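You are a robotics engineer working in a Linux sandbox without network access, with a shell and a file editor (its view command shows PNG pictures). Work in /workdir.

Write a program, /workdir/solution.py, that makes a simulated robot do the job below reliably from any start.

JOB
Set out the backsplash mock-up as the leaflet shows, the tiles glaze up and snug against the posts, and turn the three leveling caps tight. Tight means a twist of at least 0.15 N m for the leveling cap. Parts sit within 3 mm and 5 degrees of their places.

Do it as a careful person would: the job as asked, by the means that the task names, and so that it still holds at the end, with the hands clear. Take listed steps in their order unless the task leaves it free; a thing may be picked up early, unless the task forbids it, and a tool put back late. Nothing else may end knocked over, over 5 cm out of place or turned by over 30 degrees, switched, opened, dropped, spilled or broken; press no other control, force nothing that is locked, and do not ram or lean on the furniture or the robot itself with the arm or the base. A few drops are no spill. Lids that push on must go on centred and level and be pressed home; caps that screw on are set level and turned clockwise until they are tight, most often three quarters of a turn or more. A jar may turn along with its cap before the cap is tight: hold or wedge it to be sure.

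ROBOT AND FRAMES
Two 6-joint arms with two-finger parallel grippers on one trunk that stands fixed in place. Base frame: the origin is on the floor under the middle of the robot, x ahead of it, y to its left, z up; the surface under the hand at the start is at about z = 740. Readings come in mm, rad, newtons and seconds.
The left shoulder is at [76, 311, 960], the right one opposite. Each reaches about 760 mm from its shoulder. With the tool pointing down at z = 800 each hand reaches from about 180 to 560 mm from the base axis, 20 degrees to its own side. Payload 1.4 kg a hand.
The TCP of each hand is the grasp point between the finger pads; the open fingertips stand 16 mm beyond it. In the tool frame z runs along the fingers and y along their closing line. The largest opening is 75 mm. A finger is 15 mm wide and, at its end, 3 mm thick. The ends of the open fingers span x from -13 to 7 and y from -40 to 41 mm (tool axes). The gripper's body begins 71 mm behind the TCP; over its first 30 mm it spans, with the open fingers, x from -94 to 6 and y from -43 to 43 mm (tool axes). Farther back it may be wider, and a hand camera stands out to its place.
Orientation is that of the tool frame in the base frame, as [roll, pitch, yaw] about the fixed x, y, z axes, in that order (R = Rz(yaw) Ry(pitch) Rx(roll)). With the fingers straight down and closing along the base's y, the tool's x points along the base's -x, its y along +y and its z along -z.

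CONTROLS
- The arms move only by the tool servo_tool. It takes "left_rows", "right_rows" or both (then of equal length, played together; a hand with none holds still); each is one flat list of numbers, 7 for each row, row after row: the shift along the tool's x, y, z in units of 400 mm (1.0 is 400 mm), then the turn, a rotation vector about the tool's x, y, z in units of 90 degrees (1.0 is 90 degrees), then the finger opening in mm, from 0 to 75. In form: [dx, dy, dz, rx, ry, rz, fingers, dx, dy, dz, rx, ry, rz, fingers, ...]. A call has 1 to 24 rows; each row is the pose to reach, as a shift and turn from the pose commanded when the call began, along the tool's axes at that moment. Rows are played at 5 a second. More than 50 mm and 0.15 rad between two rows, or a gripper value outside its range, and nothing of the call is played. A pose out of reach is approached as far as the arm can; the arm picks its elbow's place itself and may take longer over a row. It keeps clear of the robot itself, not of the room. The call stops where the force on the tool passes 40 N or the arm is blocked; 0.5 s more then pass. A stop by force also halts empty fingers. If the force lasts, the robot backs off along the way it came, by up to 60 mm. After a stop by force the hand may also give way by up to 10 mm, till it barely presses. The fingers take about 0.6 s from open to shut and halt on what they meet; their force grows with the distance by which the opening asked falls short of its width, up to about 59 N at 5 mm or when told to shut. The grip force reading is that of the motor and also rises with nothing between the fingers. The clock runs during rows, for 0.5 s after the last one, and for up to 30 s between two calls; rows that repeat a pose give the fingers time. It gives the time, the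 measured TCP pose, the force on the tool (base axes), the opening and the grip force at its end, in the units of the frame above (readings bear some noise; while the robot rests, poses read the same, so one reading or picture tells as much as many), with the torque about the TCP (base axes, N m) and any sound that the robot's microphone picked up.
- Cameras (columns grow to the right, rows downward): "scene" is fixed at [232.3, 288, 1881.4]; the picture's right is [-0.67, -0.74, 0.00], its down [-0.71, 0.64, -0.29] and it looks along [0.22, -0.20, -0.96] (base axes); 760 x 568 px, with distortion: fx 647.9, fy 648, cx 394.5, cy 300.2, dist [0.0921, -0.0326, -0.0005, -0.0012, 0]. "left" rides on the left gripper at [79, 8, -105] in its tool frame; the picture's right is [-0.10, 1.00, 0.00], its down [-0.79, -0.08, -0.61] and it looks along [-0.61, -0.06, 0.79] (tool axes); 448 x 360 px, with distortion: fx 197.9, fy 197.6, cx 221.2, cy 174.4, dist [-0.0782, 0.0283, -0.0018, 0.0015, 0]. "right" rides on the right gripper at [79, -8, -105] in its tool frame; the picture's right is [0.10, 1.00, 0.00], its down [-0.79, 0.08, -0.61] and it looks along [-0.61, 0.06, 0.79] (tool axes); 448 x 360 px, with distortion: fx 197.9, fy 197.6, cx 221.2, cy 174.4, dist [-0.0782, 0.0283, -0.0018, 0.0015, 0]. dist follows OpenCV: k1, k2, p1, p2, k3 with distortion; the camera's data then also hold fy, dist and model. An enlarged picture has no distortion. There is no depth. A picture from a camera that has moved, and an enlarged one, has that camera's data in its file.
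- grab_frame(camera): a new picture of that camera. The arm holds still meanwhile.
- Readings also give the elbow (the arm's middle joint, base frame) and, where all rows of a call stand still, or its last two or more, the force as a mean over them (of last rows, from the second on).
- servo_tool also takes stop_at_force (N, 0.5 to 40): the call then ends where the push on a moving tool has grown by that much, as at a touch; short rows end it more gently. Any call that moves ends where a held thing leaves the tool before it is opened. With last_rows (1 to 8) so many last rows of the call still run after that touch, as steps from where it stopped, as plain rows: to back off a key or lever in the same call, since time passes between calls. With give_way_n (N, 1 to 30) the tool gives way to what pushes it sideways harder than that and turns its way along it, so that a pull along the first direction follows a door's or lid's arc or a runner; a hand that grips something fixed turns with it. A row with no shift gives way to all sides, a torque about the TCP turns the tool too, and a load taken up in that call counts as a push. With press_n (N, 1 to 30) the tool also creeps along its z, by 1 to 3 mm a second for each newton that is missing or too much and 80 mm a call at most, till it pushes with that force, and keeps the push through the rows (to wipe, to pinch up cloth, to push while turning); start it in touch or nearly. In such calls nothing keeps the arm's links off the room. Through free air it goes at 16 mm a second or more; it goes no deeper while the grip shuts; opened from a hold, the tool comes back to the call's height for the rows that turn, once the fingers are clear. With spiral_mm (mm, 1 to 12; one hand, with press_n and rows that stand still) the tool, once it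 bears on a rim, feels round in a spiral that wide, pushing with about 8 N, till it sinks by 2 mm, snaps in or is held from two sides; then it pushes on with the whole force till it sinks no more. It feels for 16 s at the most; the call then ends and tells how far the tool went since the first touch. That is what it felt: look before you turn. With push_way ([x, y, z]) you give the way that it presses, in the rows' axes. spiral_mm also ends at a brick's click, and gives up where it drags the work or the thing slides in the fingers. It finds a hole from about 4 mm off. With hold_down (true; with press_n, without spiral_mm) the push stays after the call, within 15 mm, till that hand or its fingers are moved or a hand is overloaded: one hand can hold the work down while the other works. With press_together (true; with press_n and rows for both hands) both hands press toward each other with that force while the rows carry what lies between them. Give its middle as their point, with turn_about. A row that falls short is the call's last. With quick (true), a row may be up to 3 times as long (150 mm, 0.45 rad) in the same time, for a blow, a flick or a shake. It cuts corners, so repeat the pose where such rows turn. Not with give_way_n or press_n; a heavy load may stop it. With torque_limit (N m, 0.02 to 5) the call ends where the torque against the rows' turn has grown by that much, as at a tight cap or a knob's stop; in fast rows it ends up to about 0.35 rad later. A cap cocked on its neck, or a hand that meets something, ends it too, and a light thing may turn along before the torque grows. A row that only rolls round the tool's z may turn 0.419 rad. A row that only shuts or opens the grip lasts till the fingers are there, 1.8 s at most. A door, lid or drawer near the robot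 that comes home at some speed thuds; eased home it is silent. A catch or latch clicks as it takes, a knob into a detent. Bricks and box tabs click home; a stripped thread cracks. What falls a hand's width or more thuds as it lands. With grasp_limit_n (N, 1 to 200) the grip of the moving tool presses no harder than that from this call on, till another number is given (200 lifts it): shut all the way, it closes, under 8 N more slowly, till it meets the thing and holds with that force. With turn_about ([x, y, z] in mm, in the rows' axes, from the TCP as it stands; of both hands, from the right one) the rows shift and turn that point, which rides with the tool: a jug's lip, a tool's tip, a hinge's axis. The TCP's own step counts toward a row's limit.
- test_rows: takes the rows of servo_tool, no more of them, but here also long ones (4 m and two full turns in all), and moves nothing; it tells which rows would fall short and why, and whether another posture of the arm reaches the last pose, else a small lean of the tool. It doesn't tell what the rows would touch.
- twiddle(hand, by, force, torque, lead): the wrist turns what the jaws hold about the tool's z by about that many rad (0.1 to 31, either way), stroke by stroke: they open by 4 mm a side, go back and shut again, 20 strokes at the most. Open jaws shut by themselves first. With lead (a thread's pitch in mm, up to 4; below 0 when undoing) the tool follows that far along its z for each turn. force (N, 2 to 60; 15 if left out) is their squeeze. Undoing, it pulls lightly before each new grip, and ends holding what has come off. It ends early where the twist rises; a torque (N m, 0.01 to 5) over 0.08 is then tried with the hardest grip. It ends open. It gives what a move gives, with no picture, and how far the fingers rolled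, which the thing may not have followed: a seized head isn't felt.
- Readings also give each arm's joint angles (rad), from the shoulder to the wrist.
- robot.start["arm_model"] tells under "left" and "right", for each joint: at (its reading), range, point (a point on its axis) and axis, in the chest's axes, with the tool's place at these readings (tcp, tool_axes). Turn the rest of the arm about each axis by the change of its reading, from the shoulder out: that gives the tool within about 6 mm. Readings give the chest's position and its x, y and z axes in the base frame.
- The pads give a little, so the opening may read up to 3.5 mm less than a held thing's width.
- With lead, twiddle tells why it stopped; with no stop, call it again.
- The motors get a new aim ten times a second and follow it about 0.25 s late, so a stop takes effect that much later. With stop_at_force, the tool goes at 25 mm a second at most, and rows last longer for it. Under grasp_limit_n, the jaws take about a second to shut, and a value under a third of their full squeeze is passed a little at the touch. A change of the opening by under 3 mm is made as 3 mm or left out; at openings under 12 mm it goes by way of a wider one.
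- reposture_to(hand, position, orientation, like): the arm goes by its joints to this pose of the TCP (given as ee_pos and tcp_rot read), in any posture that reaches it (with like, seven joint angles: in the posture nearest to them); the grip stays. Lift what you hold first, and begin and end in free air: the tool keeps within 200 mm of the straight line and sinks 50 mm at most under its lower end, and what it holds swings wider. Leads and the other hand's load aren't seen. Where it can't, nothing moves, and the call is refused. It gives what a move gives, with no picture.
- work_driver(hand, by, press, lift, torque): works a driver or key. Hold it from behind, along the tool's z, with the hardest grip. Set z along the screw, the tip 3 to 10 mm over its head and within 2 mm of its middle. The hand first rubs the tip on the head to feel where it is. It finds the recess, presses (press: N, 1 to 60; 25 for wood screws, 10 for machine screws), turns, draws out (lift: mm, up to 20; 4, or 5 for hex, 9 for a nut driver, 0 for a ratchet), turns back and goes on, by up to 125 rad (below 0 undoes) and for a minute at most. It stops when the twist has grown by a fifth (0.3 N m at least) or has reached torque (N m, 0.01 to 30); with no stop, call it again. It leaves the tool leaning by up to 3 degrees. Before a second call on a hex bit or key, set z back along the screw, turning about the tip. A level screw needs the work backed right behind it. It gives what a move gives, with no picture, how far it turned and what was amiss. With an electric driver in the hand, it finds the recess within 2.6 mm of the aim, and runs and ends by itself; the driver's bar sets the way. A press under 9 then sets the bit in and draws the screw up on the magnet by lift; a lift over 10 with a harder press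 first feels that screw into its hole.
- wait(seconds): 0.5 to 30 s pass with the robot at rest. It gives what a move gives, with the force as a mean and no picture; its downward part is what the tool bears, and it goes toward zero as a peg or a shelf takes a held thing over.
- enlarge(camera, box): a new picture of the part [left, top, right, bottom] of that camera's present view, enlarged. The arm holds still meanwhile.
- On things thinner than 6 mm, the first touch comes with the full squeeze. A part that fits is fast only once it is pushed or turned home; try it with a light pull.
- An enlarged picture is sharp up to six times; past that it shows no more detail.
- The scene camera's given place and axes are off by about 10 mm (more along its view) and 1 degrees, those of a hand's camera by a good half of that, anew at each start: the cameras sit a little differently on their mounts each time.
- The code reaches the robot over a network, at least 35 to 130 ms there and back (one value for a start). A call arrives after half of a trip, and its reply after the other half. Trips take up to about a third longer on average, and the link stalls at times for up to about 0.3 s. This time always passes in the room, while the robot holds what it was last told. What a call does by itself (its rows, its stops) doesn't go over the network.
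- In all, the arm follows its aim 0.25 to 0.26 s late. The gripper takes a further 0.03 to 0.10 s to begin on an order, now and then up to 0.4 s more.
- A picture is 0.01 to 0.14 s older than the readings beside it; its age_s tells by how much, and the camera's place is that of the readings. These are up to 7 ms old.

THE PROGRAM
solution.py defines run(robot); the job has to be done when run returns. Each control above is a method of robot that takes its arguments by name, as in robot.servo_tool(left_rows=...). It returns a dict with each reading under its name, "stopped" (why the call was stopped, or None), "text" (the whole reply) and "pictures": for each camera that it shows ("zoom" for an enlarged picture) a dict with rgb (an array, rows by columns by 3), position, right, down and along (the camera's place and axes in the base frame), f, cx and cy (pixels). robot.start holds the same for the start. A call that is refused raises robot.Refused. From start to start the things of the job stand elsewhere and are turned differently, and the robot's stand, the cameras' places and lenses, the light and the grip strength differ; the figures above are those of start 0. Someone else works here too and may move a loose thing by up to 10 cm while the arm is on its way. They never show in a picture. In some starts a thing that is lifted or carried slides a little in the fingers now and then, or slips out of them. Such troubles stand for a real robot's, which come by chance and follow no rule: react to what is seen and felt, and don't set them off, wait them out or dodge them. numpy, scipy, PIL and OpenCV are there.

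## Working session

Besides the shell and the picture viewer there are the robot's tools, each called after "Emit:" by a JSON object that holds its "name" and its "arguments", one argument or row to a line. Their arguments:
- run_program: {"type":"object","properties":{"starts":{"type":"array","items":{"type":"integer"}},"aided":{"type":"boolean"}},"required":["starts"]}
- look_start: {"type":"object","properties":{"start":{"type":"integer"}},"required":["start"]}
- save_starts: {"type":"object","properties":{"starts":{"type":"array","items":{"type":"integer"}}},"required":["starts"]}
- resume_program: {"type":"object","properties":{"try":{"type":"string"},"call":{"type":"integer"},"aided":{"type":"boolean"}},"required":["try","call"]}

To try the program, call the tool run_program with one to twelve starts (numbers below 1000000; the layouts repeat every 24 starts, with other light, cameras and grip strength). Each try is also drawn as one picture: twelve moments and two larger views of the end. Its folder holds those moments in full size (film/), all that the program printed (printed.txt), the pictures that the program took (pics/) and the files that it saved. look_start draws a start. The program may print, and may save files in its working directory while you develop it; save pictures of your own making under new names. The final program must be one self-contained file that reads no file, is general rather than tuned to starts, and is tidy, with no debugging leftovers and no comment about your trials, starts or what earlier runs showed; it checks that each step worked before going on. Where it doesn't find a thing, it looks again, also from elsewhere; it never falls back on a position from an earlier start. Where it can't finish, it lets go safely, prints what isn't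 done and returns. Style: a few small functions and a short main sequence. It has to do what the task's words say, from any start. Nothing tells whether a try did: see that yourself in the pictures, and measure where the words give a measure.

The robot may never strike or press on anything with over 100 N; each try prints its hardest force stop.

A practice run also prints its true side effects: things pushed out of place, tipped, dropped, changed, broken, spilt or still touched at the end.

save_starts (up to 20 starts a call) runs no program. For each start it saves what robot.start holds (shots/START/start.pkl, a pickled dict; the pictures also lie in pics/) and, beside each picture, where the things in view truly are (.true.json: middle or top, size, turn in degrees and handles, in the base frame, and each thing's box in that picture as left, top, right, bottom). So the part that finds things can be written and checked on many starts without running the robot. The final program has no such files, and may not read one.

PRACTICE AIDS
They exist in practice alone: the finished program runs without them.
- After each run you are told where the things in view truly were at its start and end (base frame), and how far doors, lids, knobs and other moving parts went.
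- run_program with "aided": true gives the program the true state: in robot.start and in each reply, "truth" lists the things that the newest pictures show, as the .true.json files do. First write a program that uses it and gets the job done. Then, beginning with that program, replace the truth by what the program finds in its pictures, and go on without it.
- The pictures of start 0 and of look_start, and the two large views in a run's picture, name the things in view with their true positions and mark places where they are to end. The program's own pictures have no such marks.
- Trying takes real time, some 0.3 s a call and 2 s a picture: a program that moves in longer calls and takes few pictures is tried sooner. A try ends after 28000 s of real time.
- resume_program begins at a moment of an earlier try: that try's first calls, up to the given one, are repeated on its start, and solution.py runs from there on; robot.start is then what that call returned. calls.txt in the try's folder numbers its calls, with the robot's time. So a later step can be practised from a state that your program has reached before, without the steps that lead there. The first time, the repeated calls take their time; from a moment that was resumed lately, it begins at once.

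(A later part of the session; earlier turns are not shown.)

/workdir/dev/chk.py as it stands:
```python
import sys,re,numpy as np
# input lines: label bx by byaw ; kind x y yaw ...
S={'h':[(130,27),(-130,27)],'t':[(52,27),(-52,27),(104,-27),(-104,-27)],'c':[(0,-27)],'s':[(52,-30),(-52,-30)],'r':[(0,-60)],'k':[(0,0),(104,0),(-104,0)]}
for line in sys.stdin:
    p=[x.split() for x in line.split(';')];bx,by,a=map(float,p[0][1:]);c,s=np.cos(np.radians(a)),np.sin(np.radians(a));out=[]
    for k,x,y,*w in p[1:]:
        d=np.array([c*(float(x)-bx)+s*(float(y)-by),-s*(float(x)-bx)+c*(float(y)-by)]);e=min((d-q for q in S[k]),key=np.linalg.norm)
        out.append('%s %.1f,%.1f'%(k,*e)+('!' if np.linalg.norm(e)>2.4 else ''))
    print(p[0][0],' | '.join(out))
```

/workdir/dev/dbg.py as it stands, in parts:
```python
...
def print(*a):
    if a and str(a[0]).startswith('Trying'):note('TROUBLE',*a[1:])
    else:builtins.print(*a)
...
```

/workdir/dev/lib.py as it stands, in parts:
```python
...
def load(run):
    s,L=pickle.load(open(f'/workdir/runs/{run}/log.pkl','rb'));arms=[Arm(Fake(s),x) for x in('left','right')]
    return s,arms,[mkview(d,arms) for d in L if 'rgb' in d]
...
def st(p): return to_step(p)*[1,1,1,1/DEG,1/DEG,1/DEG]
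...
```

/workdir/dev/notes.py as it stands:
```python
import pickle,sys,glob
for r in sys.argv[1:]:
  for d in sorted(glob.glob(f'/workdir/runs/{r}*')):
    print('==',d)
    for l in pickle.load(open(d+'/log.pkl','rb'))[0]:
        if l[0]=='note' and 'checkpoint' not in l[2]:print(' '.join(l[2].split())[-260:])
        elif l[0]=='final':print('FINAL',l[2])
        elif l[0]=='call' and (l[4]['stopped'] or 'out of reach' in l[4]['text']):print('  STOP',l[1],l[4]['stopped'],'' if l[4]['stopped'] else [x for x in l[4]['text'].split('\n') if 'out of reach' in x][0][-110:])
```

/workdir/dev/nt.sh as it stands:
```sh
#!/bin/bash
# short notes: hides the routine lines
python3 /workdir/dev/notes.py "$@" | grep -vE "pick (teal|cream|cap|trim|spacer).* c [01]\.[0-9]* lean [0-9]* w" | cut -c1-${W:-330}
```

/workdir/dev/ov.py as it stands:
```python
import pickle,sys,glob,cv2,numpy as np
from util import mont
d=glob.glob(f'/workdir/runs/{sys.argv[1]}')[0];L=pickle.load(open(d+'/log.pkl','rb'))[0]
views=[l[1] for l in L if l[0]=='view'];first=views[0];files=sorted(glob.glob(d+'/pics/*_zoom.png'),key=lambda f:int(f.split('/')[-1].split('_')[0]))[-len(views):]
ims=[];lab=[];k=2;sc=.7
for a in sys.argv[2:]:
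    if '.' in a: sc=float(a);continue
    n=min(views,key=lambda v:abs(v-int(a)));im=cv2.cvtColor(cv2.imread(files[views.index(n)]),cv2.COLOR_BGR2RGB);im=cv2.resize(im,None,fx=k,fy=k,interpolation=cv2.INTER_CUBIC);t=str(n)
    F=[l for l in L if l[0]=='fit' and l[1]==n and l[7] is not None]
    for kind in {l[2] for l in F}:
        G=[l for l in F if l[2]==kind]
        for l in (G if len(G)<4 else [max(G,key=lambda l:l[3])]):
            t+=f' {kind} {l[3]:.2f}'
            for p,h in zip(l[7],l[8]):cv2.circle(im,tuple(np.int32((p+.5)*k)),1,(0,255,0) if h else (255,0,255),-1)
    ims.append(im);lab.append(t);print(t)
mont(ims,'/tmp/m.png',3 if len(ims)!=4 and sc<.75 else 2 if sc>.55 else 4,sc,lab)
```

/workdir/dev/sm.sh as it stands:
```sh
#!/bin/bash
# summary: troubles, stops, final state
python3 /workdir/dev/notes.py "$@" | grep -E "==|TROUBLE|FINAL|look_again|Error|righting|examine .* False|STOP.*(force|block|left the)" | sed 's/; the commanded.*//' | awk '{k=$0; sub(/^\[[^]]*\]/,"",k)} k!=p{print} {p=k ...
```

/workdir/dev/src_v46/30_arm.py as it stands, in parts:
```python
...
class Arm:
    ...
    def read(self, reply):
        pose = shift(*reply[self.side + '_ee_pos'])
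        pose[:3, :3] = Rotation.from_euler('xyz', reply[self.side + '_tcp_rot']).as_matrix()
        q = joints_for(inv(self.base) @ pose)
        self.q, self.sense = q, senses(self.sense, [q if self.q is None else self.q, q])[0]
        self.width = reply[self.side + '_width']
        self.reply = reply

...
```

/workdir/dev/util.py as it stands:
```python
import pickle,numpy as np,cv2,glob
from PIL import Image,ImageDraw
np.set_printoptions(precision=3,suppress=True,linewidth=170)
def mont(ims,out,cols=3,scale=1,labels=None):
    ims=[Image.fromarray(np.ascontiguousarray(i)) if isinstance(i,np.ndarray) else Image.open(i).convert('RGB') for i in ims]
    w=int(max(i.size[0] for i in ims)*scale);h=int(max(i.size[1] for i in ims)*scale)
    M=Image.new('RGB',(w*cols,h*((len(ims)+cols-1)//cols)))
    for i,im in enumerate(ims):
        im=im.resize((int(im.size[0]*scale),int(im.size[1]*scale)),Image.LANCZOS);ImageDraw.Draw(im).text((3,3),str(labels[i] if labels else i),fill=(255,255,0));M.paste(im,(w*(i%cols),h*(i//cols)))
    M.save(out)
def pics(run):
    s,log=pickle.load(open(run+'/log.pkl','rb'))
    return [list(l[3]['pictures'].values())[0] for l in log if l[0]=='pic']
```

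Emit:
{"name": "run_program", "arguments": {
  "starts": [48,49,50,51,52,53,54,55,56,57,58,59]
}}

```text
start 48: the program ran to its end; ended at 1937 s after 900 calls; force stops 0; side effects: none; picture: runs/046_start48/film.png
truly, at the start (base frame, mm): tile mock-up board middle [477.0, 31.0, 769.0], turned -95.0 degrees; cream half tile middle [697.0, -362.0, 745.0], turned -111.0 degrees; teal subway tile middle [284.0, 285.0, 745.0], turned -13.0 degrees; teal subway tile middle [610.0, 473.0, 745.0], turned -100.0 degrees; cream half tile middle [477.0, -342.0, 745.0], turned -80.0 degrees; teal subway tile middle [642.0, 271.0, 745.0], turned 9.0 degrees; cream subway tile middle [499.0, 312.0, 745.0], turned -57.0 degrees; teal subway tile middle [496.0, 516.0, 745.0], turned -154.0 degrees; joint spacer middle [687.0, -270.0, 752.0], turned -119.0 degrees; joint spacer middle [308.0, -391.0, 752.0], turned 157.0 degrees; edge trim middle [307.0, -77.0, 745.0], turned -102.0 degrees; leveling cap middle [391.0, -272.0, 757.0], turned 101.0 degrees; leveling cap middle [388.0, -363.0, 757.0], turned 162.0 degrees; leveling cap middle [407.0, -437.0, 757.0], turned -70.0 degrees
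truly, at the end (base frame, mm): tile mock-up board middle [477.0, 31.0, 769.0], turned -95.0 degrees; cream half tile middle [492.0, -101.0, 769.0], turned -96.0 degrees; teal subway tile middle [459.0, 138.0, 769.0], turned 85.0 degrees; teal subway tile middle [441.0, -70.0, 769.0], turned 85.0 degrees; cream half tile middle [516.0, 158.0, 769.0], turned 85.0 degrees; teal subway tile middle [509.0, 81.0, 769.0], turned -94.0 degrees; cream subway tile middle [450.0, 34.0, 769.0], turned -95.0 degrees; teal subway tile middle [499.0, -23.0, 769.0], turned 85.0 degrees; joint spacer middle [452.0, 85.0, 778.0], turned -95.0 degrees; joint spacer middle [443.0, -19.0, 778.0], turned -95.0 degrees; edge trim middle [417.0, 37.0, 769.0], turned -95.0 degrees; leveling cap middle [486.0, 135.0, 791.0], turned -124.0 degrees; leveling cap middle [468.0, -72.0, 791.0], turned -32.0 degrees; leveling cap middle [477.0, 31.0, 791.0], turned 87.0 degrees
calls 899 t 1937.0

start 49: the program ran to its end; ended at 2219 s after 1068 calls; force stops 0; side effects: none; picture: runs/046_start49/film.png
truly, at the start (base frame, mm): tile mock-up board middle [466.0, -37.0, 769.0], turned -90.0 degrees; cream half tile middle [480.0, -395.0, 745.0], turned 163.0 degrees; teal subway tile middle [424.0, 251.0, 745.0], turned -87.0 degrees; teal subway tile middle [662.0, 444.0, 745.0], turned 8.0 degrees; cream half tile middle [572.0, -392.0, 745.0], turned -43.0 degrees; teal subway tile middle [653.0, 205.0, 745.0], turned 101.0 degrees; cream subway tile middle [551.0, 254.0, 745.0], turned -107.0 degrees; teal subway tile middle [343.0, 394.0, 745.0], turned -95.0 degrees; joint spacer middle [689.0, -437.0, 752.0], turned 56.0 degrees; joint spacer middle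 [613.0, -72.0, 752.0], turned -68.0 degrees; edge trim middle [322.0, 56.0, 745.0], turned -78.0 degrees; leveling cap middle [267.0, -281.0, 757.0], turned 11.0 degrees; leveling cap middle [395.0, -372.0, 757.0], turned -43.0 degrees; leveling cap middle [349.0, -484.0, 757.0], turned -122.0 degrees
truly, at the end (base frame, mm): tile mock-up board middle [465.0, -38.0, 769.0], turned -90.0 degrees; cream half tile middle [493.0, -168.0, 769.0], turned 91.0 degrees; teal subway tile middle [492.0, 14.0, 769.0], turned -90.0 degrees; teal subway tile middle [437.0, 66.0, 769.0], turned -90.0 degrees; cream half tile middle [493.0, 92.0, 769.0], turned 90.0 degrees; teal subway tile middle [438.0, -142.0, 769.0], turned 90.0 degrees; cream subway tile middle [438.0, -38.0, 769.0], turned 90.0 degrees; teal subway tile middle [492.0, -90.0, 769.0], turned 90.0 degrees; joint spacer middle [435.0, -90.0, 778.0], turned 90.0 degrees; joint spacer middle [433.0, 14.0, 778.0], turned -90.0 degrees; edge trim middle [405.0, -38.0, 769.0], turned -90.0 degrees; leveling cap middle [466.0, -142.0, 791.0], turned 100.0 degrees; leveling cap middle [465.0, -38.0, 791.0], turned 87.0 degrees; leveling cap middle [465.0, 66.0, 791.0], turned -94.0 degrees
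calls 1067 t 2219.2

start 50: the program ran to its end; ended at 1876 s after 905 calls; force stops 0; side effects: none; picture: runs/046_start50/film.png
truly, at the start (base frame, mm): tile mock-up board middle [468.0, -120.0, 769.0], turned -90.0 degrees; cream half tile middle [557.0, -482.0, 745.0], turned -92.0 degrees; teal subway tile middle [311.0, 109.0, 745.0], turned 104.0 degrees; teal subway tile middle [474.0, 283.0, 745.0], turned 130.0 degrees; cream half tile middle [457.0, -454.0, 745.0], turned -92.0 degrees; teal subway tile middle [604.0, 217.0, 745.0], turned 57.0 degrees; cream subway tile middle [460.0, 145.0, 745.0], turned -119.0 degrees; teal subway tile middle [280.0, 292.0, 745.0], turned 140.0 degrees; joint spacer middle [266.0, -288.0, 752.0], turned 54.0 degrees; joint spacer middle [732.0, -482.0, 752.0], turned -59.0 degrees; edge trim middle [636.0, -259.0, 745.0], turned -96.0 degrees; leveling cap middle [250.0, -224.0, 757.0], turned 5.0 degrees; leveling cap middle [283.0, -368.0, 757.0], turned 31.0 degrees; leveling cap middle [359.0, -487.0, 757.0], turned -165.0 degrees
truly, at the end (base frame, mm): tile mock-up board middle [467.0, -121.0, 769.0], turned -90.0 degrees; cream half tile middle [494.0, -251.0, 769.0], turned 90.0 degrees; teal subway tile middle [494.0, -69.0, 769.0], turned 90.0 degrees; teal subway tile middle [441.0, -16.0, 769.0], turned 90.0 degrees; cream half tile middle [495.0, 9.0, 769.0], turned 90.0 degrees; teal subway tile middle [440.0, -226.0, 769.0], turned -90.0 degrees; cream subway tile middle [440.0, -121.0, 769.0], turned 90.0 degrees; teal subway tile middle [494.0, -173.0, 769.0], turned -90.0 degrees; joint spacer middle [437.0, -174.0, 778.0], turned 90.0 degrees; joint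 spacer middle [438.0, -69.0, 778.0], turned -90.0 degrees; edge trim middle [408.0, -121.0, 769.0], turned 90.0 degrees; leveling cap middle [467.0, -225.0, 791.0], turned -104.0 degrees; leveling cap middle [467.0, -17.0, 791.0], turned 159.0 degrees; leveling cap middle [467.0, -121.0, 791.0], turned -52.0 degrees
calls 904 t 1875.4

start 51: the program ran to its end; ended at 2380 s after 1172 calls; force stops 1, the hardest at 40 N; side effects: none; picture: runs/046_start51/film.png
truly, at the start (base frame, mm): tile mock-up board middle [425.0, -186.0, 769.0], turned 16.0 degrees; cream half tile middle [732.0, -585.0, 745.0], turned 57.0 degrees; teal subway tile middle [346.0, 7.0, 745.0], turned -175.0 degrees; teal subway tile middle [618.0, 244.0, 745.0], turned 87.0 degrees; cream half tile middle [542.0, -626.0, 745.0], turned -133.0 degrees; teal subway tile middle [693.0, 39.0, 745.0], turned 28.0 degrees; cream subway tile middle [520.0, 47.0, 745.0], turned -85.0 degrees; teal subway tile middle [500.0, 254.0, 745.0], turned -144.0 degrees; joint spacer middle [382.0, -364.0, 752.0], turned -115.0 degrees; joint spacer middle [506.0, -367.0, 752.0], turned 67.0 degrees; edge trim middle [713.0, -209.0, 745.0], turned 86.0 degrees; leveling cap middle [263.0, -405.0, 757.0], turned 106.0 degrees; leveling cap middle [327.0, -387.0, 757.0], turned 153.0 degrees; leveling cap middle [388.0, -415.0, 757.0], turned -15.0 degrees
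truly, at the end (base frame, mm): tile mock-up board middle [424.0, -187.0, 769.0], turned 17.0 degrees; cream half tile middle [541.0, -124.0, 769.0], turned -163.0 degrees; teal subway tile middle [366.0, -176.0, 769.0], turned -163.0 degrees; teal subway tile middle [329.0, -243.0, 769.0], turned 16.0 degrees; cream half tile middle [291.0, -198.0, 769.0], turned -163.0 degrees; teal subway tile middle [532.0, -183.0, 769.0], turned 16.0 degrees; cream subway tile middle [432.0, -213.0, 769.0], turned -164.0 degrees; teal subway tile middle [466.0, -146.0, 769.0], turned -163.0 degrees; joint spacer middle [380.0, -230.0, 778.0], turned 16.0 degrees; joint spacer middle [483.0, -202.0, 778.0], turned 16.0 degrees; edge trim middle [440.0, -245.0, 769.0], turned 16.0 degrees; leveling cap middle [523.0, -157.0, 791.0], turned -176.0 degrees; leveling cap middle [324.0, -217.0, 791.0], turned -117.0 degrees; leveling cap middle [424.0, -187.0, 791.0], turned 86.0 degrees
calls 1171 t 2379.4

start 52: the program ran to its end; ended at 1952 s after 915 calls; force stops 0; side effects: none; picture: runs/046_start52/film.png
truly, at the start (base frame, mm): tile mock-up board middle [489.0, -131.0, 769.0], turned -94.0 degrees; cream half tile middle [625.0, -418.0, 745.0], turned 7.0 degrees; teal subway tile middle [318.0, 44.0, 745.0], turned -92.0 degrees; teal subway tile middle [532.0, 404.0, 745.0], turned -107.0 degrees; cream half tile middle [513.0, -560.0, 745.0], turned -31.0 degrees; teal subway tile middle [647.0, 248.0, 745.0], turned 6.0 degrees; cream subway tile middle [440.0, 139.0, 745.0], turned 83.0 degrees; teal subway tile middle [308.0, 255.0, 745.0], turned -90.0 degrees; joint spacer middle [665.0, -502.0, 752.0], turned -22.0 degrees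; joint spacer middle [439.0, -376.0, 749.0], turned -169.0 degrees; edge trim middle [688.0, -291.0, 745.0], turned -86.0 degrees; leveling cap middle [263.0, -218.0, 757.0], turned 99.0 degrees; leveling cap middle [440.0, -468.0, 757.0], turned 47.0 degrees; leveling cap middle [388.0, -564.0, 757.0], turned -13.0 degrees
truly, at the end (base frame, mm): tile mock-up board middle [488.0, -131.0, 769.0], turned -94.0 degrees; cream half tile middle [525.0, -3.0, 769.0], turned 86.0 degrees; teal subway tile middle [519.0, -81.0, 769.0], turned -94.0 degrees; teal subway tile middle [453.0, -233.0, 769.0], turned 85.0 degrees; cream half tile middle [505.0, -263.0, 769.0], turned 85.0 degrees; teal subway tile middle [469.0, -24.0, 769.0], turned -94.0 degrees; cream subway tile middle [461.0, -128.0, 769.0], turned 86.0 degrees; teal subway tile middle [511.0, -185.0, 769.0], turned -95.0 degrees; joint spacer middle [454.0, -180.0, 778.0], turned 86.0 degrees; joint spacer middle [461.0, -76.0, 778.0], turned -94.0 degrees; edge trim middle [428.0, -127.0, 769.0], turned 86.0 degrees; leveling cap middle [480.0, -235.0, 791.0], turned 177.0 degrees; leveling cap middle [488.0, -131.0, 791.0], turned -23.0 degrees; leveling cap middle [496.0, -27.0, 791.0], turned 143.0 degrees
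calls 914 t 1951.9

start 53: the program ran to its end; ended at 1955 s after 952 calls; force stops 0; side effects: none; picture: runs/046_start53/film.png
truly, at the start (base frame, mm): tile mock-up board middle [474.0, -83.0, 769.0], turned -88.0 degrees; cream half tile middle [629.0, -455.0, 745.0], turned -82.0 degrees; teal subway tile middle [263.0, 140.0, 745.0], turned -10.0 degrees; teal subway tile middle [379.0, 369.0, 745.0], turned -96.0 degrees; cream half tile middle [426.0, -478.0, 745.0], turned 171.0 degrees; teal subway tile middle [617.0, 221.0, 745.0], turned 89.0 degrees; cream subway tile middle [516.0, 201.0, 745.0], turned -143.0 degrees; teal subway tile middle [347.0, 231.0, 745.0], turned 157.0 degrees; joint spacer middle [400.0, -556.0, 752.0], turned 64.0 degrees; joint spacer middle [516.0, -436.0, 752.0], turned -85.0 degrees; edge trim middle [611.0, -67.0, 745.0], turned -82.0 degrees; leveling cap middle [410.0, -310.0, 757.0], turned -162.0 degrees; leveling cap middle [283.0, -268.0, 757.0], turned -22.0 degrees; leveling cap middle [423.0, -400.0, 757.0], turned -11.0 degrees
truly, at the end (base frame, mm): tile mock-up board middle [473.0, -83.0, 769.0], turned -88.0 degrees; cream half tile middle [505.0, -212.0, 769.0], turned 92.0 degrees; teal subway tile middle [502.0, -134.0, 769.0], turned -88.0 degrees; teal subway tile middle [498.0, -30.0, 769.0], turned 92.0 degrees; cream half tile middle [496.0, 48.0, 769.0], turned -88.0 degrees; teal subway tile middle [450.0, -187.0, 769.0], turned 92.0 degrees; cream subway tile middle [446.0, -84.0, 769.0], turned 92.0 degrees; teal subway tile middle [443.0, 21.0, 769.0], turned 92.0 degrees; joint spacer middle [445.0, -136.0, 778.0], turned 92.0 degrees; joint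 spacer middle [442.0, -32.0, 778.0], turned -88.0 degrees; edge trim middle [413.0, -85.0, 769.0], turned -88.0 degrees; leveling cap middle [470.0, 21.0, 791.0], turned 152.0 degrees; leveling cap middle [477.0, -187.0, 791.0], turned 65.0 degrees; leveling cap middle [473.0, -83.0, 791.0], turned 79.0 degrees
calls 951 t 1954.6

start 54: the program ran to its end; ended at 2059 s after 1010 calls; force stops 0; side effects: none; picture: runs/046_start54/film.png
truly, at the start (base frame, mm): tile mock-up board middle [460.0, 73.0, 769.0], turned -89.0 degrees; cream half tile middle [531.0, -298.0, 745.0], turned 142.0 degrees; teal subway tile middle [280.0, 293.0, 745.0], turned 122.0 degrees; teal subway tile middle [343.0, 448.0, 745.0], turned 136.0 degrees; cream half tile middle [442.0, -373.0, 745.0], turned -71.0 degrees; teal subway tile middle [621.0, 325.0, 745.0], turned 141.0 degrees; cream subway tile middle [476.0, 377.0, 745.0], turned -84.0 degrees; teal subway tile middle [468.0, 556.0, 745.0], turned -91.0 degrees; joint spacer middle [650.0, -244.0, 752.0], turned -73.0 degrees; joint spacer middle [337.0, -131.0, 752.0], turned 137.0 degrees; edge trim middle [653.0, 54.0, 745.0], turned -88.0 degrees; leveling cap middle [313.0, -31.0, 757.0], turned -121.0 degrees; leveling cap middle [272.0, -132.0, 757.0], turned 114.0 degrees; leveling cap middle [297.0, -275.0, 757.0], turned -62.0 degrees
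truly, at the end (base frame, mm): tile mock-up board middle [458.0, 73.0, 769.0], turned -88.0 degrees; cream half tile middle [482.0, 204.0, 769.0], turned -88.0 degrees; teal subway tile middle [434.0, -32.0, 769.0], turned 92.0 degrees; teal subway tile middle [484.0, 126.0, 769.0], turned 92.0 degrees; cream half tile middle [489.0, -56.0, 769.0], turned 92.0 degrees; teal subway tile middle [428.0, 178.0, 769.0], turned 92.0 degrees; cream subway tile middle [431.0, 72.0, 769.0], turned 92.0 degrees; teal subway tile middle [487.0, 22.0, 769.0], turned 92.0 degrees; joint spacer middle [425.0, 124.0, 778.0], turned -86.0 degrees; joint spacer middle [430.0, 20.0, 778.0], turned 92.0 degrees; edge trim middle [399.0, 72.0, 769.0], turned -88.0 degrees; leveling cap middle [458.0, 73.0, 791.0], turned -40.0 degrees; leveling cap middle [455.0, 177.0, 791.0], turned -173.0 degrees; leveling cap middle [461.0, -31.0, 791.0], turned 81.0 degrees
calls 1009 t 2058.9

start 55: the program ran to its end; ended at 1922 s after 902 calls; force stops 0; side effects: none; picture: runs/046_start55/film.png
truly, at the start (base frame, mm): tile mock-up board middle [486.0, -82.0, 769.0], turned -86.0 degrees; cream half tile middle [764.0, -390.0, 745.0], turned -14.0 degrees; teal subway tile middle [311.0, 116.0, 745.0], turned 14.0 degrees; teal subway tile middle [578.0, 372.0, 745.0], turned -85.0 degrees; cream half tile middle [543.0, -455.0, 745.0], turned 1.0 degrees; teal subway tile middle [647.0, 229.0, 745.0], turned -93.0 degrees; cream subway tile middle [443.0, 192.0, 745.0], turned -88.0 degrees; teal subway tile middle [457.0, 329.0, 745.0], turned -55.0 degrees; joint spacer middle [715.0, -258.0, 752.0], turned 172.0 degrees; joint spacer middle [685.0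, -315.0, 752.0], turned -103.0 degrees; edge trim middle [642.0, -72.0, 745.0], turned -103.0 degrees; leveling cap middle [386.0, -340.0, 757.0], turned 169.0 degrees; leveling cap middle [466.0, -319.0, 757.0], turned -146.0 degrees; leveling cap middle [403.0, -499.0, 757.0], turned 69.0 degrees
truly, at the end (base frame, mm): tile mock-up board middle [485.0, -83.0, 769.0], turned -86.0 degrees; cream half tile middle [521.0, -211.0, 769.0], turned 94.0 degrees; teal subway tile middle [516.0, -133.0, 769.0], turned 94.0 degrees; teal subway tile middle [450.0, 20.0, 769.0], turned 94.0 degrees; cream half tile middle [503.0, 48.0, 769.0], turned 94.0 degrees; teal subway tile middle [466.0, -190.0, 769.0], turned -86.0 degrees; cream subway tile middle [458.0, -86.0, 769.0], turned -86.0 degrees; teal subway tile middle [508.0, -29.0, 769.0], turned -86.0 degrees; joint spacer middle [451.0, -33.0, 778.0], turned -86.0 degrees; joint spacer middle [460.0, -137.0, 778.0], turned -86.0 degrees; edge trim middle [425.0, -88.0, 769.0], turned -86.0 degrees; leveling cap middle [493.0, -187.0, 791.0], turned -91.0 degrees; leveling cap middle [485.0, -83.0, 791.0], turned 54.0 degrees; leveling cap middle [478.0, 21.0, 791.0], turned -115.0 degrees
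calls 901 t 1921.4

start 56: the program ran to its end; ended at 1880 s after 921 calls; force stops 0; side effects: none; picture: runs/046_start56/film.png
truly, at the start (base frame, mm): tile mock-up board middle [468.0, 80.0, 769.0], turned -90.0 degrees; cream half tile middle [698.0, -276.0, 745.0], turned -120.0 degrees; teal subway tile middle [311.0, 274.0, 745.0], turned 49.0 degrees; teal subway tile middle [445.0, 581.0, 745.0], turned 45.0 degrees; cream half tile middle [473.0, -310.0, 745.0], turned -112.0 degrees; teal subway tile middle [637.0, 293.0, 745.0], turned -129.0 degrees; cream subway tile middle [505.0, 336.0, 745.0], turned -72.0 degrees; teal subway tile middle [268.0, 491.0, 745.0], turned 68.0 degrees; joint spacer middle [356.0, -60.0, 752.0], turned 48.0 degrees; joint spacer middle [409.0, -204.0, 752.0], turned -90.0 degrees; edge trim middle [599.0, 5.0, 745.0], turned -81.0 degrees; leveling cap middle [272.0, -139.0, 757.0], turned -54.0 degrees; leveling cap middle [362.0, -217.0, 757.0], turned -79.0 degrees; leveling cap middle [401.0, -307.0, 757.0], turned -63.0 degrees
truly, at the end (base frame, mm): tile mock-up board middle [467.0, 80.0, 769.0], turned -90.0 degrees; cream half tile middle [494.0, -50.0, 769.0], turned -90.0 degrees; teal subway tile middle [494.0, 28.0, 769.0], turned -90.0 degrees; teal subway tile middle [494.0, 132.0, 769.0], turned -89.0 degrees; cream half tile middle [494.0, 210.0, 769.0], turned 90.0 degrees; teal subway tile middle [440.0, -25.0, 769.0], turned 90.0 degrees; cream subway tile middle [439.0, 79.0, 769.0], turned 90.0 degrees; teal subway tile middle [439.0, 185.0, 769.0], turned 91.0 degrees; joint spacer middle [436.0, 27.0, 778.0], turned 90.0 degrees; joint spacer middle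 [437.0, 132.0, 778.0], turned -91.0 degrees; edge trim middle [407.0, 79.0, 769.0], turned -90.0 degrees; leveling cap middle [467.0, 80.0, 791.0], turned -13.0 degrees; leveling cap middle [466.0, 184.0, 791.0], turned -34.0 degrees; leveling cap middle [467.0, -24.0, 791.0], turned 85.0 degrees
calls 920 t 1879.8

start 57: the program ran to its end; ended at 2424 s after 1149 calls; force stops 0; side effects: none; picture: runs/046_start57/film.png
truly, at the start (base frame, mm): tile mock-up board middle [538.0, 36.0, 769.0], turned -91.0 degrees; cream half tile middle [645.0, -331.0, 745.0], turned 34.0 degrees; teal subway tile middle [365.0, 175.0, 745.0], turned -126.0 degrees; teal subway tile middle [605.0, 514.0, 745.0], turned -76.0 degrees; cream half tile middle [512.0, -328.0, 745.0], turned -71.0 degrees; teal subway tile middle [730.0, 336.0, 745.0], turned -28.0 degrees; cream subway tile middle [457.0, 299.0, 745.0], turned -79.0 degrees; teal subway tile middle [293.0, 352.0, 745.0], turned -33.0 degrees; joint spacer middle [425.0, -70.0, 752.0], turned 92.0 degrees; joint spacer middle [472.0, -417.0, 752.0], turned 127.0 degrees; edge trim middle [693.0, -2.0, 745.0], turned -88.0 degrees; leveling cap middle [352.0, -126.0, 757.0], turned -142.0 degrees; leveling cap middle [432.0, -211.0, 757.0], turned 88.0 degrees; leveling cap middle [397.0, -378.0, 757.0], turned 32.0 degrees
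truly, at the end (base frame, mm): tile mock-up board middle [535.0, 36.0, 769.0], turned -91.0 degrees; cream half tile middle [560.0, -94.0, 769.0], turned 89.0 degrees; teal subway tile middle [563.0, 88.0, 769.0], turned 90.0 degrees; teal subway tile middle [507.0, -68.0, 769.0], turned 89.0 degrees; cream half tile middle [564.0, 165.0, 769.0], turned 89.0 degrees; teal subway tile middle [509.0, 141.0, 769.0], turned 89.0 degrees; cream subway tile middle [508.0, 36.0, 769.0], turned -91.0 degrees; teal subway tile middle [562.0, -17.0, 769.0], turned -91.0 degrees; joint spacer middle [505.0, 89.0, 778.0], turned 91.0 degrees; joint spacer middle [505.0, -16.0, 778.0], turned 89.0 degrees; edge trim middle [475.0, 37.0, 769.0], turned 89.0 degrees; leveling cap middle [535.0, 36.0, 791.0], turned -26.0 degrees; leveling cap middle [536.0, 140.0, 791.0], turned 138.0 degrees; leveling cap middle [534.0, -68.0, 791.0], turned 151.0 degrees
calls 1148 t 2423.7

start 58: the program ran to its end; ended at 1908 s after 906 calls; force stops 0; side effects: none; picture: runs/046_start58/film.png
truly, at the start (base frame, mm): tile mock-up board middle [490.0, 67.0, 769.0], turned -86.0 degrees; cream half tile middle [558.0, -303.0, 745.0], turned -12.0 degrees; teal subway tile middle [263.0, 313.0, 745.0], turned 67.0 degrees; teal subway tile middle [531.0, 530.0, 745.0], turned 90.0 degrees; cream half tile middle [459.0, -288.0, 745.0], turned -105.0 degrees; teal subway tile middle [640.0, 420.0, 745.0], turned 48.0 degrees; cream subway tile middle [467.0, 392.0, 745.0], turned -73.0 degrees; teal subway tile middle [242.0, 531.0, 745.0], turned -76.0 degrees; joint spacer middle [262.0, -175.0, 752.0], turned 74.0 degrees; joint spacer middle [721.0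, -322.0, 752.0], turned 0.0 degrees; edge trim middle [632.0, 18.0, 745.0], turned -84.0 degrees; leveling cap middle [335.0, -44.0, 757.0], turned -132.0 degrees; leveling cap middle [385.0, -198.0, 757.0], turned 158.0 degrees; leveling cap middle [347.0, -313.0, 757.0], turned -55.0 degrees
truly, at the end (base frame, mm): tile mock-up board middle [488.0, 67.0, 769.0], turned -86.0 degrees; cream half tile middle [524.0, -61.0, 769.0], turned 93.0 degrees; teal subway tile middle [453.0, 169.0, 769.0], turned -86.0 degrees; teal subway tile middle [518.0, 17.0, 769.0], turned -86.0 degrees; cream half tile middle [505.0, 198.0, 769.0], turned 94.0 degrees; teal subway tile middle [469.0, -40.0, 769.0], turned -86.0 degrees; cream subway tile middle [461.0, 65.0, 769.0], turned 94.0 degrees; teal subway tile middle [511.0, 121.0, 769.0], turned 95.0 degrees; joint spacer middle [460.0, 13.0, 778.0], turned 95.0 degrees; joint spacer middle [454.0, 117.0, 778.0], turned 94.0 degrees; edge trim middle [428.0, 63.0, 769.0], turned -86.0 degrees; leveling cap middle [488.0, 67.0, 791.0], turned 13.0 degrees; leveling cap middle [480.0, 171.0, 791.0], turned -111.0 degrees; leveling cap middle [495.0, -37.0, 791.0], turned 80.0 degrees
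calls 905 t 1907.9

start 59: the program ran to its end; ended at 2197 s after 1042 calls; force stops 0; side effects: none; picture: runs/046_start59/film.png
truly, at the start (base frame, mm): tile mock-up board middle [488.0, -70.0, 769.0], turned -97.0 degrees; cream half tile middle [712.0, -556.0, 745.0], turned 117.0 degrees; teal subway tile middle [383.0, 234.0, 745.0], turned -90.0 degrees; teal subway tile middle [486.0, 347.0, 745.0], turned -85.0 degrees; cream half tile middle [538.0, -552.0, 745.0], turned -81.0 degrees; teal subway tile middle [679.0, 276.0, 745.0], turned 132.0 degrees; cream subway tile middle [538.0, 204.0, 745.0], turned -85.0 degrees; teal subway tile middle [320.0, 377.0, 745.0], turned 62.0 degrees; joint spacer middle [601.0, -435.0, 752.0], turned 124.0 degrees; joint spacer middle [666.0, -287.0, 752.0], turned 105.0 degrees; edge trim middle [653.0, -77.0, 745.0], turned -89.0 degrees; leveling cap middle [417.0, -304.0, 757.0], turned -60.0 degrees; leveling cap middle [492.0, -363.0, 757.0], turned 177.0 degrees; leveling cap middle [448.0, -436.0, 757.0], turned -160.0 degrees
truly, at the end (base frame, mm): tile mock-up board middle [486.0, -69.0, 769.0], turned -97.0 degrees; cream half tile middle [498.0, -202.0, 769.0], turned -97.0 degrees; teal subway tile middle [519.0, -21.0, 769.0], turned -97.0 degrees; teal subway tile middle [508.0, -124.0, 769.0], turned -98.0 degrees; cream half tile middle [528.0, 56.0, 769.0], turned 83.0 degrees; teal subway tile middle [448.0, -170.0, 769.0], turned 83.0 degrees; cream subway tile middle [460.0, -67.0, 769.0], turned -97.0 degrees; teal subway tile middle [472.0, 38.0, 769.0], turned -96.0 degrees; joint spacer middle [451.0, -118.0, 778.0], turned 84.0 degrees; joint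 spacer middle [461.0, -15.0, 778.0], turned 83.0 degrees; edge trim middle [427.0, -63.0, 769.0], turned -97.0 degrees; leveling cap middle [474.0, -173.0, 791.0], turned -178.0 degrees; leveling cap middle [486.0, -69.0, 791.0], turned -156.0 degrees; leveling cap middle [498.0, 34.0, 791.0], turned 10.0 degrees
calls 1041 t 2196.8
```

```bash
cd /workdir/dev; ls ../runs/046_start48; python3 chk.py <<'E'
48 477 31 -95;h 492 -101;t 459 138;t 441 -70;h 516 158;t 509 81;c 450 34;t 499 -23;s 452 85;s 443 -19;r 417 37
49 465 -38 -90;h 493 -168;t 492 14;t 437 66;h 493 92;t 438 -142;c 438 -38;t 492 -90;s 435 -90;s 433 14;r 405 -38
50 467 -121 -90;h 494 -251;t 494 -69;t 441 -16;h 495 9;t 440 -226;c 440 -121;t 494 -173;s 437 -174;s 438 -69;r 408 -121
51 424 -187 16.7;h 541 -124;t 366 -176;t 329 -243;h 291 -198;t 532 -183;c 432 -213;t 466 -146;s 380 -230;s 483 -202;r 440 -245
52 488 -131 -94.4;h 525 -3;t 519 -81;t 453 -233;h 505 -263;t 469 -24;c 461 -128;t 511 -185;s 454 -180;s 461 -76;r 428 -127
53 473 -83 -88;h 505 -212;t 502 -134;t 498 -30;h 496 48;t 450 -187;c 446 -84;t 443 21;s 445 -136;s 442 -32;r 413 -85
54 458 73 -88.3;h 482 204;t 434 -32;t 484 126;h 489 -56;t 428 178;c 431 72;t 487 22;s 425 124;s 430 20;r 399 72
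55 485 -83 -86;h 521 -211;t 516 -133;t 450 20;h 503 48;t 466 -190;c 458 -86;t 508 -29;s 451 -33;s 460 -137;r 425 -88
56 467 80 -89.8;h 494 -50;t 494 28;t 494 132;h 494 210;t 440 -25;c 439 79;t 439 185;s 436 27;s 437 132;r 407 79
57 535 36 -90.7;h 560 -94;t 563 88;t 507 -68;h 564 165;t 509 141;c 508 36;t 562 -17;s 505 89;s 505 -16;r 475 37
58 488 67 -86;h 524 -61;t 453 169;t 518 17;h 505 198;t 469 -40;c 461 65;t 511 121;s 460 13;s 454 117;r 428 63
59 486 -69 -96.7;h 498 -202;t 519 -21;t 508 -124;h 528 56;t 448 -170;c 460 -67;t 472 38;s 451 -118;s 461 -15;r 427 -63
E
W=130 ./sm.sh 046 | grep -v "left the" | head -70
```

```text
calls.txt
film
film.png
log.pkl
pics
printed.txt
solution.py
48 h 0.2,-0.6 | t -1.0,-0.3 | t -0.2,-0.1 | h 0.1,0.8 | t -0.6,0.5 | c -0.6,-0.2 | t -0.1,-0.4 | s 0.4,0.4 | s 0.8,0.5 | r -0.7,-0.3
49 h 0.0,1.0 | t 0.0,0.0 | t 0.0,-1.0 | h 0.0,1.0 | t 0.0,-0.0 | c -0.0,0.0 | t 0.0,-0.0 | s 0.0,-0.0 | s 0.0,-2.0 | r -0.0,0.0
50 h 0.0,-0.0 | t 0.0,0.0 | t -1.0,1.0 | h 0.0,1.0 | t 1.0,-0.0 | c -0.0,0.0 | t 0.0,-0.0 | s 1.0,-0.0 | s 0.0,1.0 | r -0.0,1.0
51 h 0.2,-0.3 | t -0.4,0.2 | t -3.1,0.7! | h -0.6,0.7 | t 0.6,-0.2 | c 0.2,-0.2 | t 0.0,0.2 | s -2.5,1.5! | s 0.2,-1.3 | r -1.3,-0.2
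52 h -0.5,0.1 | t -0.2,0.1 | t 0.4,-0.1 | h 0.3,0.1 | t -1.2,-0.2 | c -0.9,-0.2 | t 0.1,0.1 | s -0.5,-0.1 | s -0.8,-1.1 | r 0.6,-0.1
53 h 0.0,0.5 | t -0.0,0.2 | t -0.1,-0.2 | h -0.1,0.6 | t -0.9,0.4 | c 0.1,-0.0 | t -1.0,0.6 | s -0.0,0.2 | s -0.1,0.8 | r -0.1,-0.0
54 h -0.2,0.9 | t 0.2,-0.1 | t -0.2,0.6 | h -0.1,0.2 | t -1.8,0.1 | c 0.2,-0.0 | t -0.2,0.5 | s 0.0,-1.5 | s 0.1,0.4 | r -0.8,1.0
55 h 0.2,-0.0 | t 0.0,0.4 | t -1.2,-0.7 | h 0.6,0.1 | t 1.4,0.6 | c 1.1,-0.1 | t -0.3,-0.3 | s -0.2,-0.4 | s 0.1,1.3 | r 0.8,-0.2
56 h 0.1,-0.5 | t 0.1,-0.2 | t 0.1,0.2 | h 0.1,0.5 | t 0.9,-0.4 | c 0.9,-1.0 | t -1.1,-0.6 | s 0.9,-1.2 | s -0.1,0.2 | r 0.8,-0.0
57 h -0.3,-0.4 | t -0.3,0.4 | t 0.3,0.3 | h 0.7,0.4 | t -0.7,-0.3 | c 0.3,0.0 | t 0.7,0.6 | s -0.6,-0.6 | s 0.4,0.6 | r -0.3,-0.0
58 h 0.2,-0.0 | t -0.2,-0.8 | t -0.0,-0.6 | h 0.5,-0.9 | t 1.4,0.6 | c 0.1,-0.1 | t -0.3,-0.3 | s -0.1,-1.7 | s -0.2,-0.4 | r -0.2,-0.1
59 h 0.7,0.4 | t 0.5,0.2 | t 0.1,1.3 | h 1.0,0.1 | t 0.7,1.0 | c 1.0,0.9 | t -0.6,0.6 | s 0.7,1.0 | s 1.3,-1.1 | r 0.9,0.7
== /workdir/runs/046_start48
== /workdir/runs/046_start49
== /workdir/runs/046_start50
[115 t237] TROUBLE the teal tile is not in the fingers
[144 t300] TROUBLE the teal tile is not in the fingers
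[432 t835] TROUBLE the spacer sits askew in the fingers
== /workdir/runs/046_start51
  STOP 701 stopped in row 5 (right hand): the force on the tool passed its limit at 40 N (the readings are from after the stop)
[930 t1750] TROUBLE the cap is not where it was
== /workdir/runs/046_start52
[391 t755] plan_righting spacer 3.90 tilt 106 to 30
== /workdir/runs/046_start53
== /workdir/runs/046_start54
== /workdir/runs/046_start55
[83 t159] TROUBLE the teal tile is not where it was
== /workdir/runs/046_start56
== /workdir/runs/046_start57
[313 t630] TROUBLE the left hand does not come to rest where it should
[676 t1318] examine trim False [511.5 436.9] vs exp [-0. -0. -0.]
[698 t1354] look_again [('trim', array([625., 413.]))]
== /workdir/runs/046_start58
== /workdir/runs/046_start59
[136 t283] TROUBLE the teal tile is not where it was
[480 t924] TROUBLE the spacer is not where it was
```

```bash
cd /workdir/dev; ./nt.sh 046_start51 | awk -F'[[ ]' '$2>440' | grep -v -E "checkpoint|^\[[0-9]+ t[0-9]+\] (end|held)" | sed 's/true-me None//' | cut -c1-140 | head -80
```

```text
[441 t833] push [0 1] [('r', 56)]
[444 t835] inspect teal tile [105. -27.] [ 5.9 -0.6 0.2 -0.7] 
[456 t855] push [-1. 0.] [('r', 34)]
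[459 t860] inspect teal tile [105. -27.] [ 0.1 -0.8 0.3 -0.6] 
[475 t902] find_joint [-55.3 -50.6]
[481 t910] lower_into 3.60 [-54.4 -30.2 6.4] [0.4 0.8 0.4]
[487 t919] inspect cream tile [ 0. -27.] [ 1.1 0.5 0.1 -0.4] 
[490 t922] inspect teal tile [105. -27.] [ 0.2 -0.8 0.2 -0.6] 
[493 t925] inspect spacer [-52. -30.] [0.3 1.2 0. 0.1] 
[505 t943] find_joint [50.9 55.4]
[516 t958] lower_into -2.29 [ 54.4 -30.1 12.3] [-0. -0.1 -0.1]
[520 t959] find_joint [51. 55.7]
[528 t970] lower_into -2.53 [ 54.8 -29.3 12.5] [ 0.3 -0.1 -0.2]
[532 t972] find_joint [50.8 55.8]
[541 t984] lower_into -2.60 [ 55.7 -29.2 12.6] [-0. -0.1 -0.1]
[545 t986] find_joint [50.7 55.8]
[557 t1001] lower_into 2.55 [ 52.2 -30. 7.4] [ 0.2 -0.1 0. ]
[563 t1010] inspect cream tile [ 0. -27.] [ 0.7 0.6 0.2 -0.4] 
[566 t1012] inspect teal tile [-105. -27.] [-0.9 0. 0. -0.2] 
[569 t1016] inspect teal tile [105. -27.] [ 0.2 -0.6 0.1 -0.4] 
[578 t1032] push [1. 0.] [('r', 18)]
[581 t1036] inspect cream tile [ 0. -27.] [ 0.5 0.5 0.2 -0.4] 
[584 t1039] inspect teal tile [-105. -27.] [ 1.1 0.1 0. -0.4] 
[587 t1044] inspect teal tile [105. -27.] [ 1.3 -0.4 0.2 -0.2] 
[595 t1057] push [-1. 0.] [('r', 18)]
[598 t1062] inspect cream tile [ 0. -27.] [ 0.5 0.5 0.2 -0.5] 
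[601 t1065] inspect teal tile [-105. -27.] [ 1.8 -0. 0. -0.5] 
[604 t1068] inspect teal tile [105. -27.] [ 0. -0.6 0.2 -0.6] 
[607 t1071] inspect spacer [ 52. -30.] [ 1. -1.2 0. -0.9] 
[610 t1074] inspect cream tile [ 0. -27.] [ 0.7 0.6 0.1 -0.4] 
[613 t1076] inspect teal tile [-105. -27.] [ 1.8 0. 0.1 -0.4] 
[616 t1081] inspect teal tile [105. -27.] [-0.1 -0.4 0.2 -0.4] 
[619 t1085] inspect spacer [-52. -30.] [ 1.9 1.2 0. -0.1] 
[631 t1108] find_joint [-52.8 -50.3]
[644 t1126] lower_into -2.37 [-49.9 -31. 12.4] [0. 0.4 0. ]
[648 t1127] find_joint [-54.5 -49.8]
[658 t1142] lower_into -2.38 [-49.5 -31.7 12.4] [-0.1 0.2 0.3]
[662 t1144] find_joint [-55. -50.4]
[673 t1158] lower_into 4.41 [-54.4 -30.9 5.6] [ 0.1 0.9 -0. ]
[679 t1167] inspect cream tile [ 0. -27.] [ 1.8 0.4 0.2 -0.1] 
[682 t1170] inspect teal tile [-105. -27.] [-0.7 0. 0. -0.3] 
[685 t1173] inspect teal tile [105. -27.] [ 0.1 -0.6 0.2 -0.6] 
[688 t1177] inspect spacer [-52. -30.] [ 0.6 0.9 0.1 -0.2] 
[703 t1204] drag trim r to [673. -67.9] got [ 687.3 -182.8]
[709 t1214] examine trim True [ 700.5 -200.5] vs exp [-17. -14. 0.]
[718 t1236] drag trim r to [675.3 -83.2] got [669. -73.7]
[737 t1282] drag trim l to [681.6 103.6] got [687.9 111.3]
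[741 t1289] examine trim True [692.8 99.5] vs exp [-11.6 -5.4 -1.6]
[752 t1316] drag trim l to [560.3 189.1] got [553.2 194.5]
[764 t1341] pick trim l c 2.46 lean 0 stage w 13.20 [0.4 0. 0. 0. 0. 0. ]
[801 t1409] hole_miss -165.00 [0.4 1.1 0. ] tilt None
[804 t1414] hole_miss 165.00 [-0.3 0.9 0. ] tilt None
[832 t1470] lower_into 8.89 [-4.1 -0.4 25.1] [-0.5 1.3 -0.8]
[838 t1486] plan_turning 0.75 right 16 lean 0
[925 t1736] tighten 12.0 10.8 10.1 8.5 7.3 6.1 4.9 3.5 2.1 0.7 0.2 0.3 T
[930 t1750] TROUBLE the cap is not where it was
[934 t1763] TROUBLE the cap is not where it was
[954 t1801] lower_into 6.91 [-108.4 -1.3 27. ] [-0.6 2.2 -0.6]
[960 t1817] plan_turning 0.75 right 16 lean 0
[1048 t2070] tighten 12.0 10.7 9.3 7.7 6.7 5.5 4.0 2.8 1.9 0.7 0.0 0.0 T
[1070 t2108] lower_into 7.70 [103.6 0.4 26.3] [-0.1 0.7 -0.1]
[1076 t2124] plan_turning 0.95 right 16 lean 10
[1168 t2370] tighten 12.0 10.9 10.0 8.4 7.2 5.5 4.8 3.6 2.0 1.0 0.7 0.1 T
```

```bash
cd /workdir/dev; python3 - <<'E'
import pickle,numpy as np
exec(open('lib.py').read())
L,CK=pickle.load(open('/workdir/runs/046_start51/log.pkl','rb'))
for l in L:
    if l[0]=='fit' and 676<=l[1]<=688:print(l[1],l[2],round(l[3],2),st(inv(l[5])@l[6]).round(1),l[6][:3,3].round(1))
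E
python3 ov.py 046_start51 678 681 684 687
```

```text
678 board 0.95 [-1.4  0.6 -0.6  0.2 -0.1 -0. ] [ 417.1 -184.8  763. ]
679 cream tile 0.89 [ 2.2  0.5  0.2 -0.   0.   0.2] [ 426.5 -209.5  763.1]
681 board 0.97 [ 0.7 -0.4  0.2  0.1  0.1 -0.1] [ 417.8 -184.9  763.2]
682 teal tile 0.9 [-0.3  0.2  0.  -0.   0.   0.3] [ 324.8 -241.2  763.2]
684 board 0.97 [-0.   0.4 -0.9 -0.1 -0.1  0. ] [ 417.7 -184.5  762.3]
685 teal tile 0.84 [ 0.2 -0.2  0.2 -0.  -0.1 -0.2] [ 525.8 -180.2  762.3]
685 teal tile 0.59 [ 1.  -0.2  0.1 -0.  -0.  -0.2] [ 522.8 -181.1  762.3]
685 teal tile 0.84 [ 0.2 -4.2  0.2 -0.  -0.  -0.2] [ 525.8 -180.2  762.4]
685 teal tile 0.83 [ 0.1  3.8  0.1 -0.  -0.1 -0.2] [ 525.8 -180.2  762.3]
685 teal tile 0.84 [-3.8 -0.2  0.2 -0.  -0.  -0.2] [ 525.8 -180.2  762.3]
685 teal tile 0.58 [ 1.   3.8  0.1 -0.  -0.  -0.2] [ 522.8 -181.1  762.2]
685 teal tile 0.58 [ 1.1 -4.2  0.1 -0.  -0.  -0.2] [ 522.8 -181.1  762.3]
685 teal tile 0.83 [-3.8  3.8  0.1 -0.  -0.1 -0.2] [ 525.8 -180.2  762.3]
685 teal tile 0.84 [-3.8 -4.2  0.2 -0.  -0.  -0.2] [ 525.8 -180.2  762.4]
687 board 0.93 [ 0.1 -0.3  1.1 -0.1  0.   0. ] [ 417.8 -184.8  763.4]
688 spacer 0.88 [ 1.7 -2.5  0.1 -0.  -0.  -0.2] [ 376.9 -227.8  765.1]
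678 board 0.95
681 board 0.97
684 board 0.97
687 board 0.93
```

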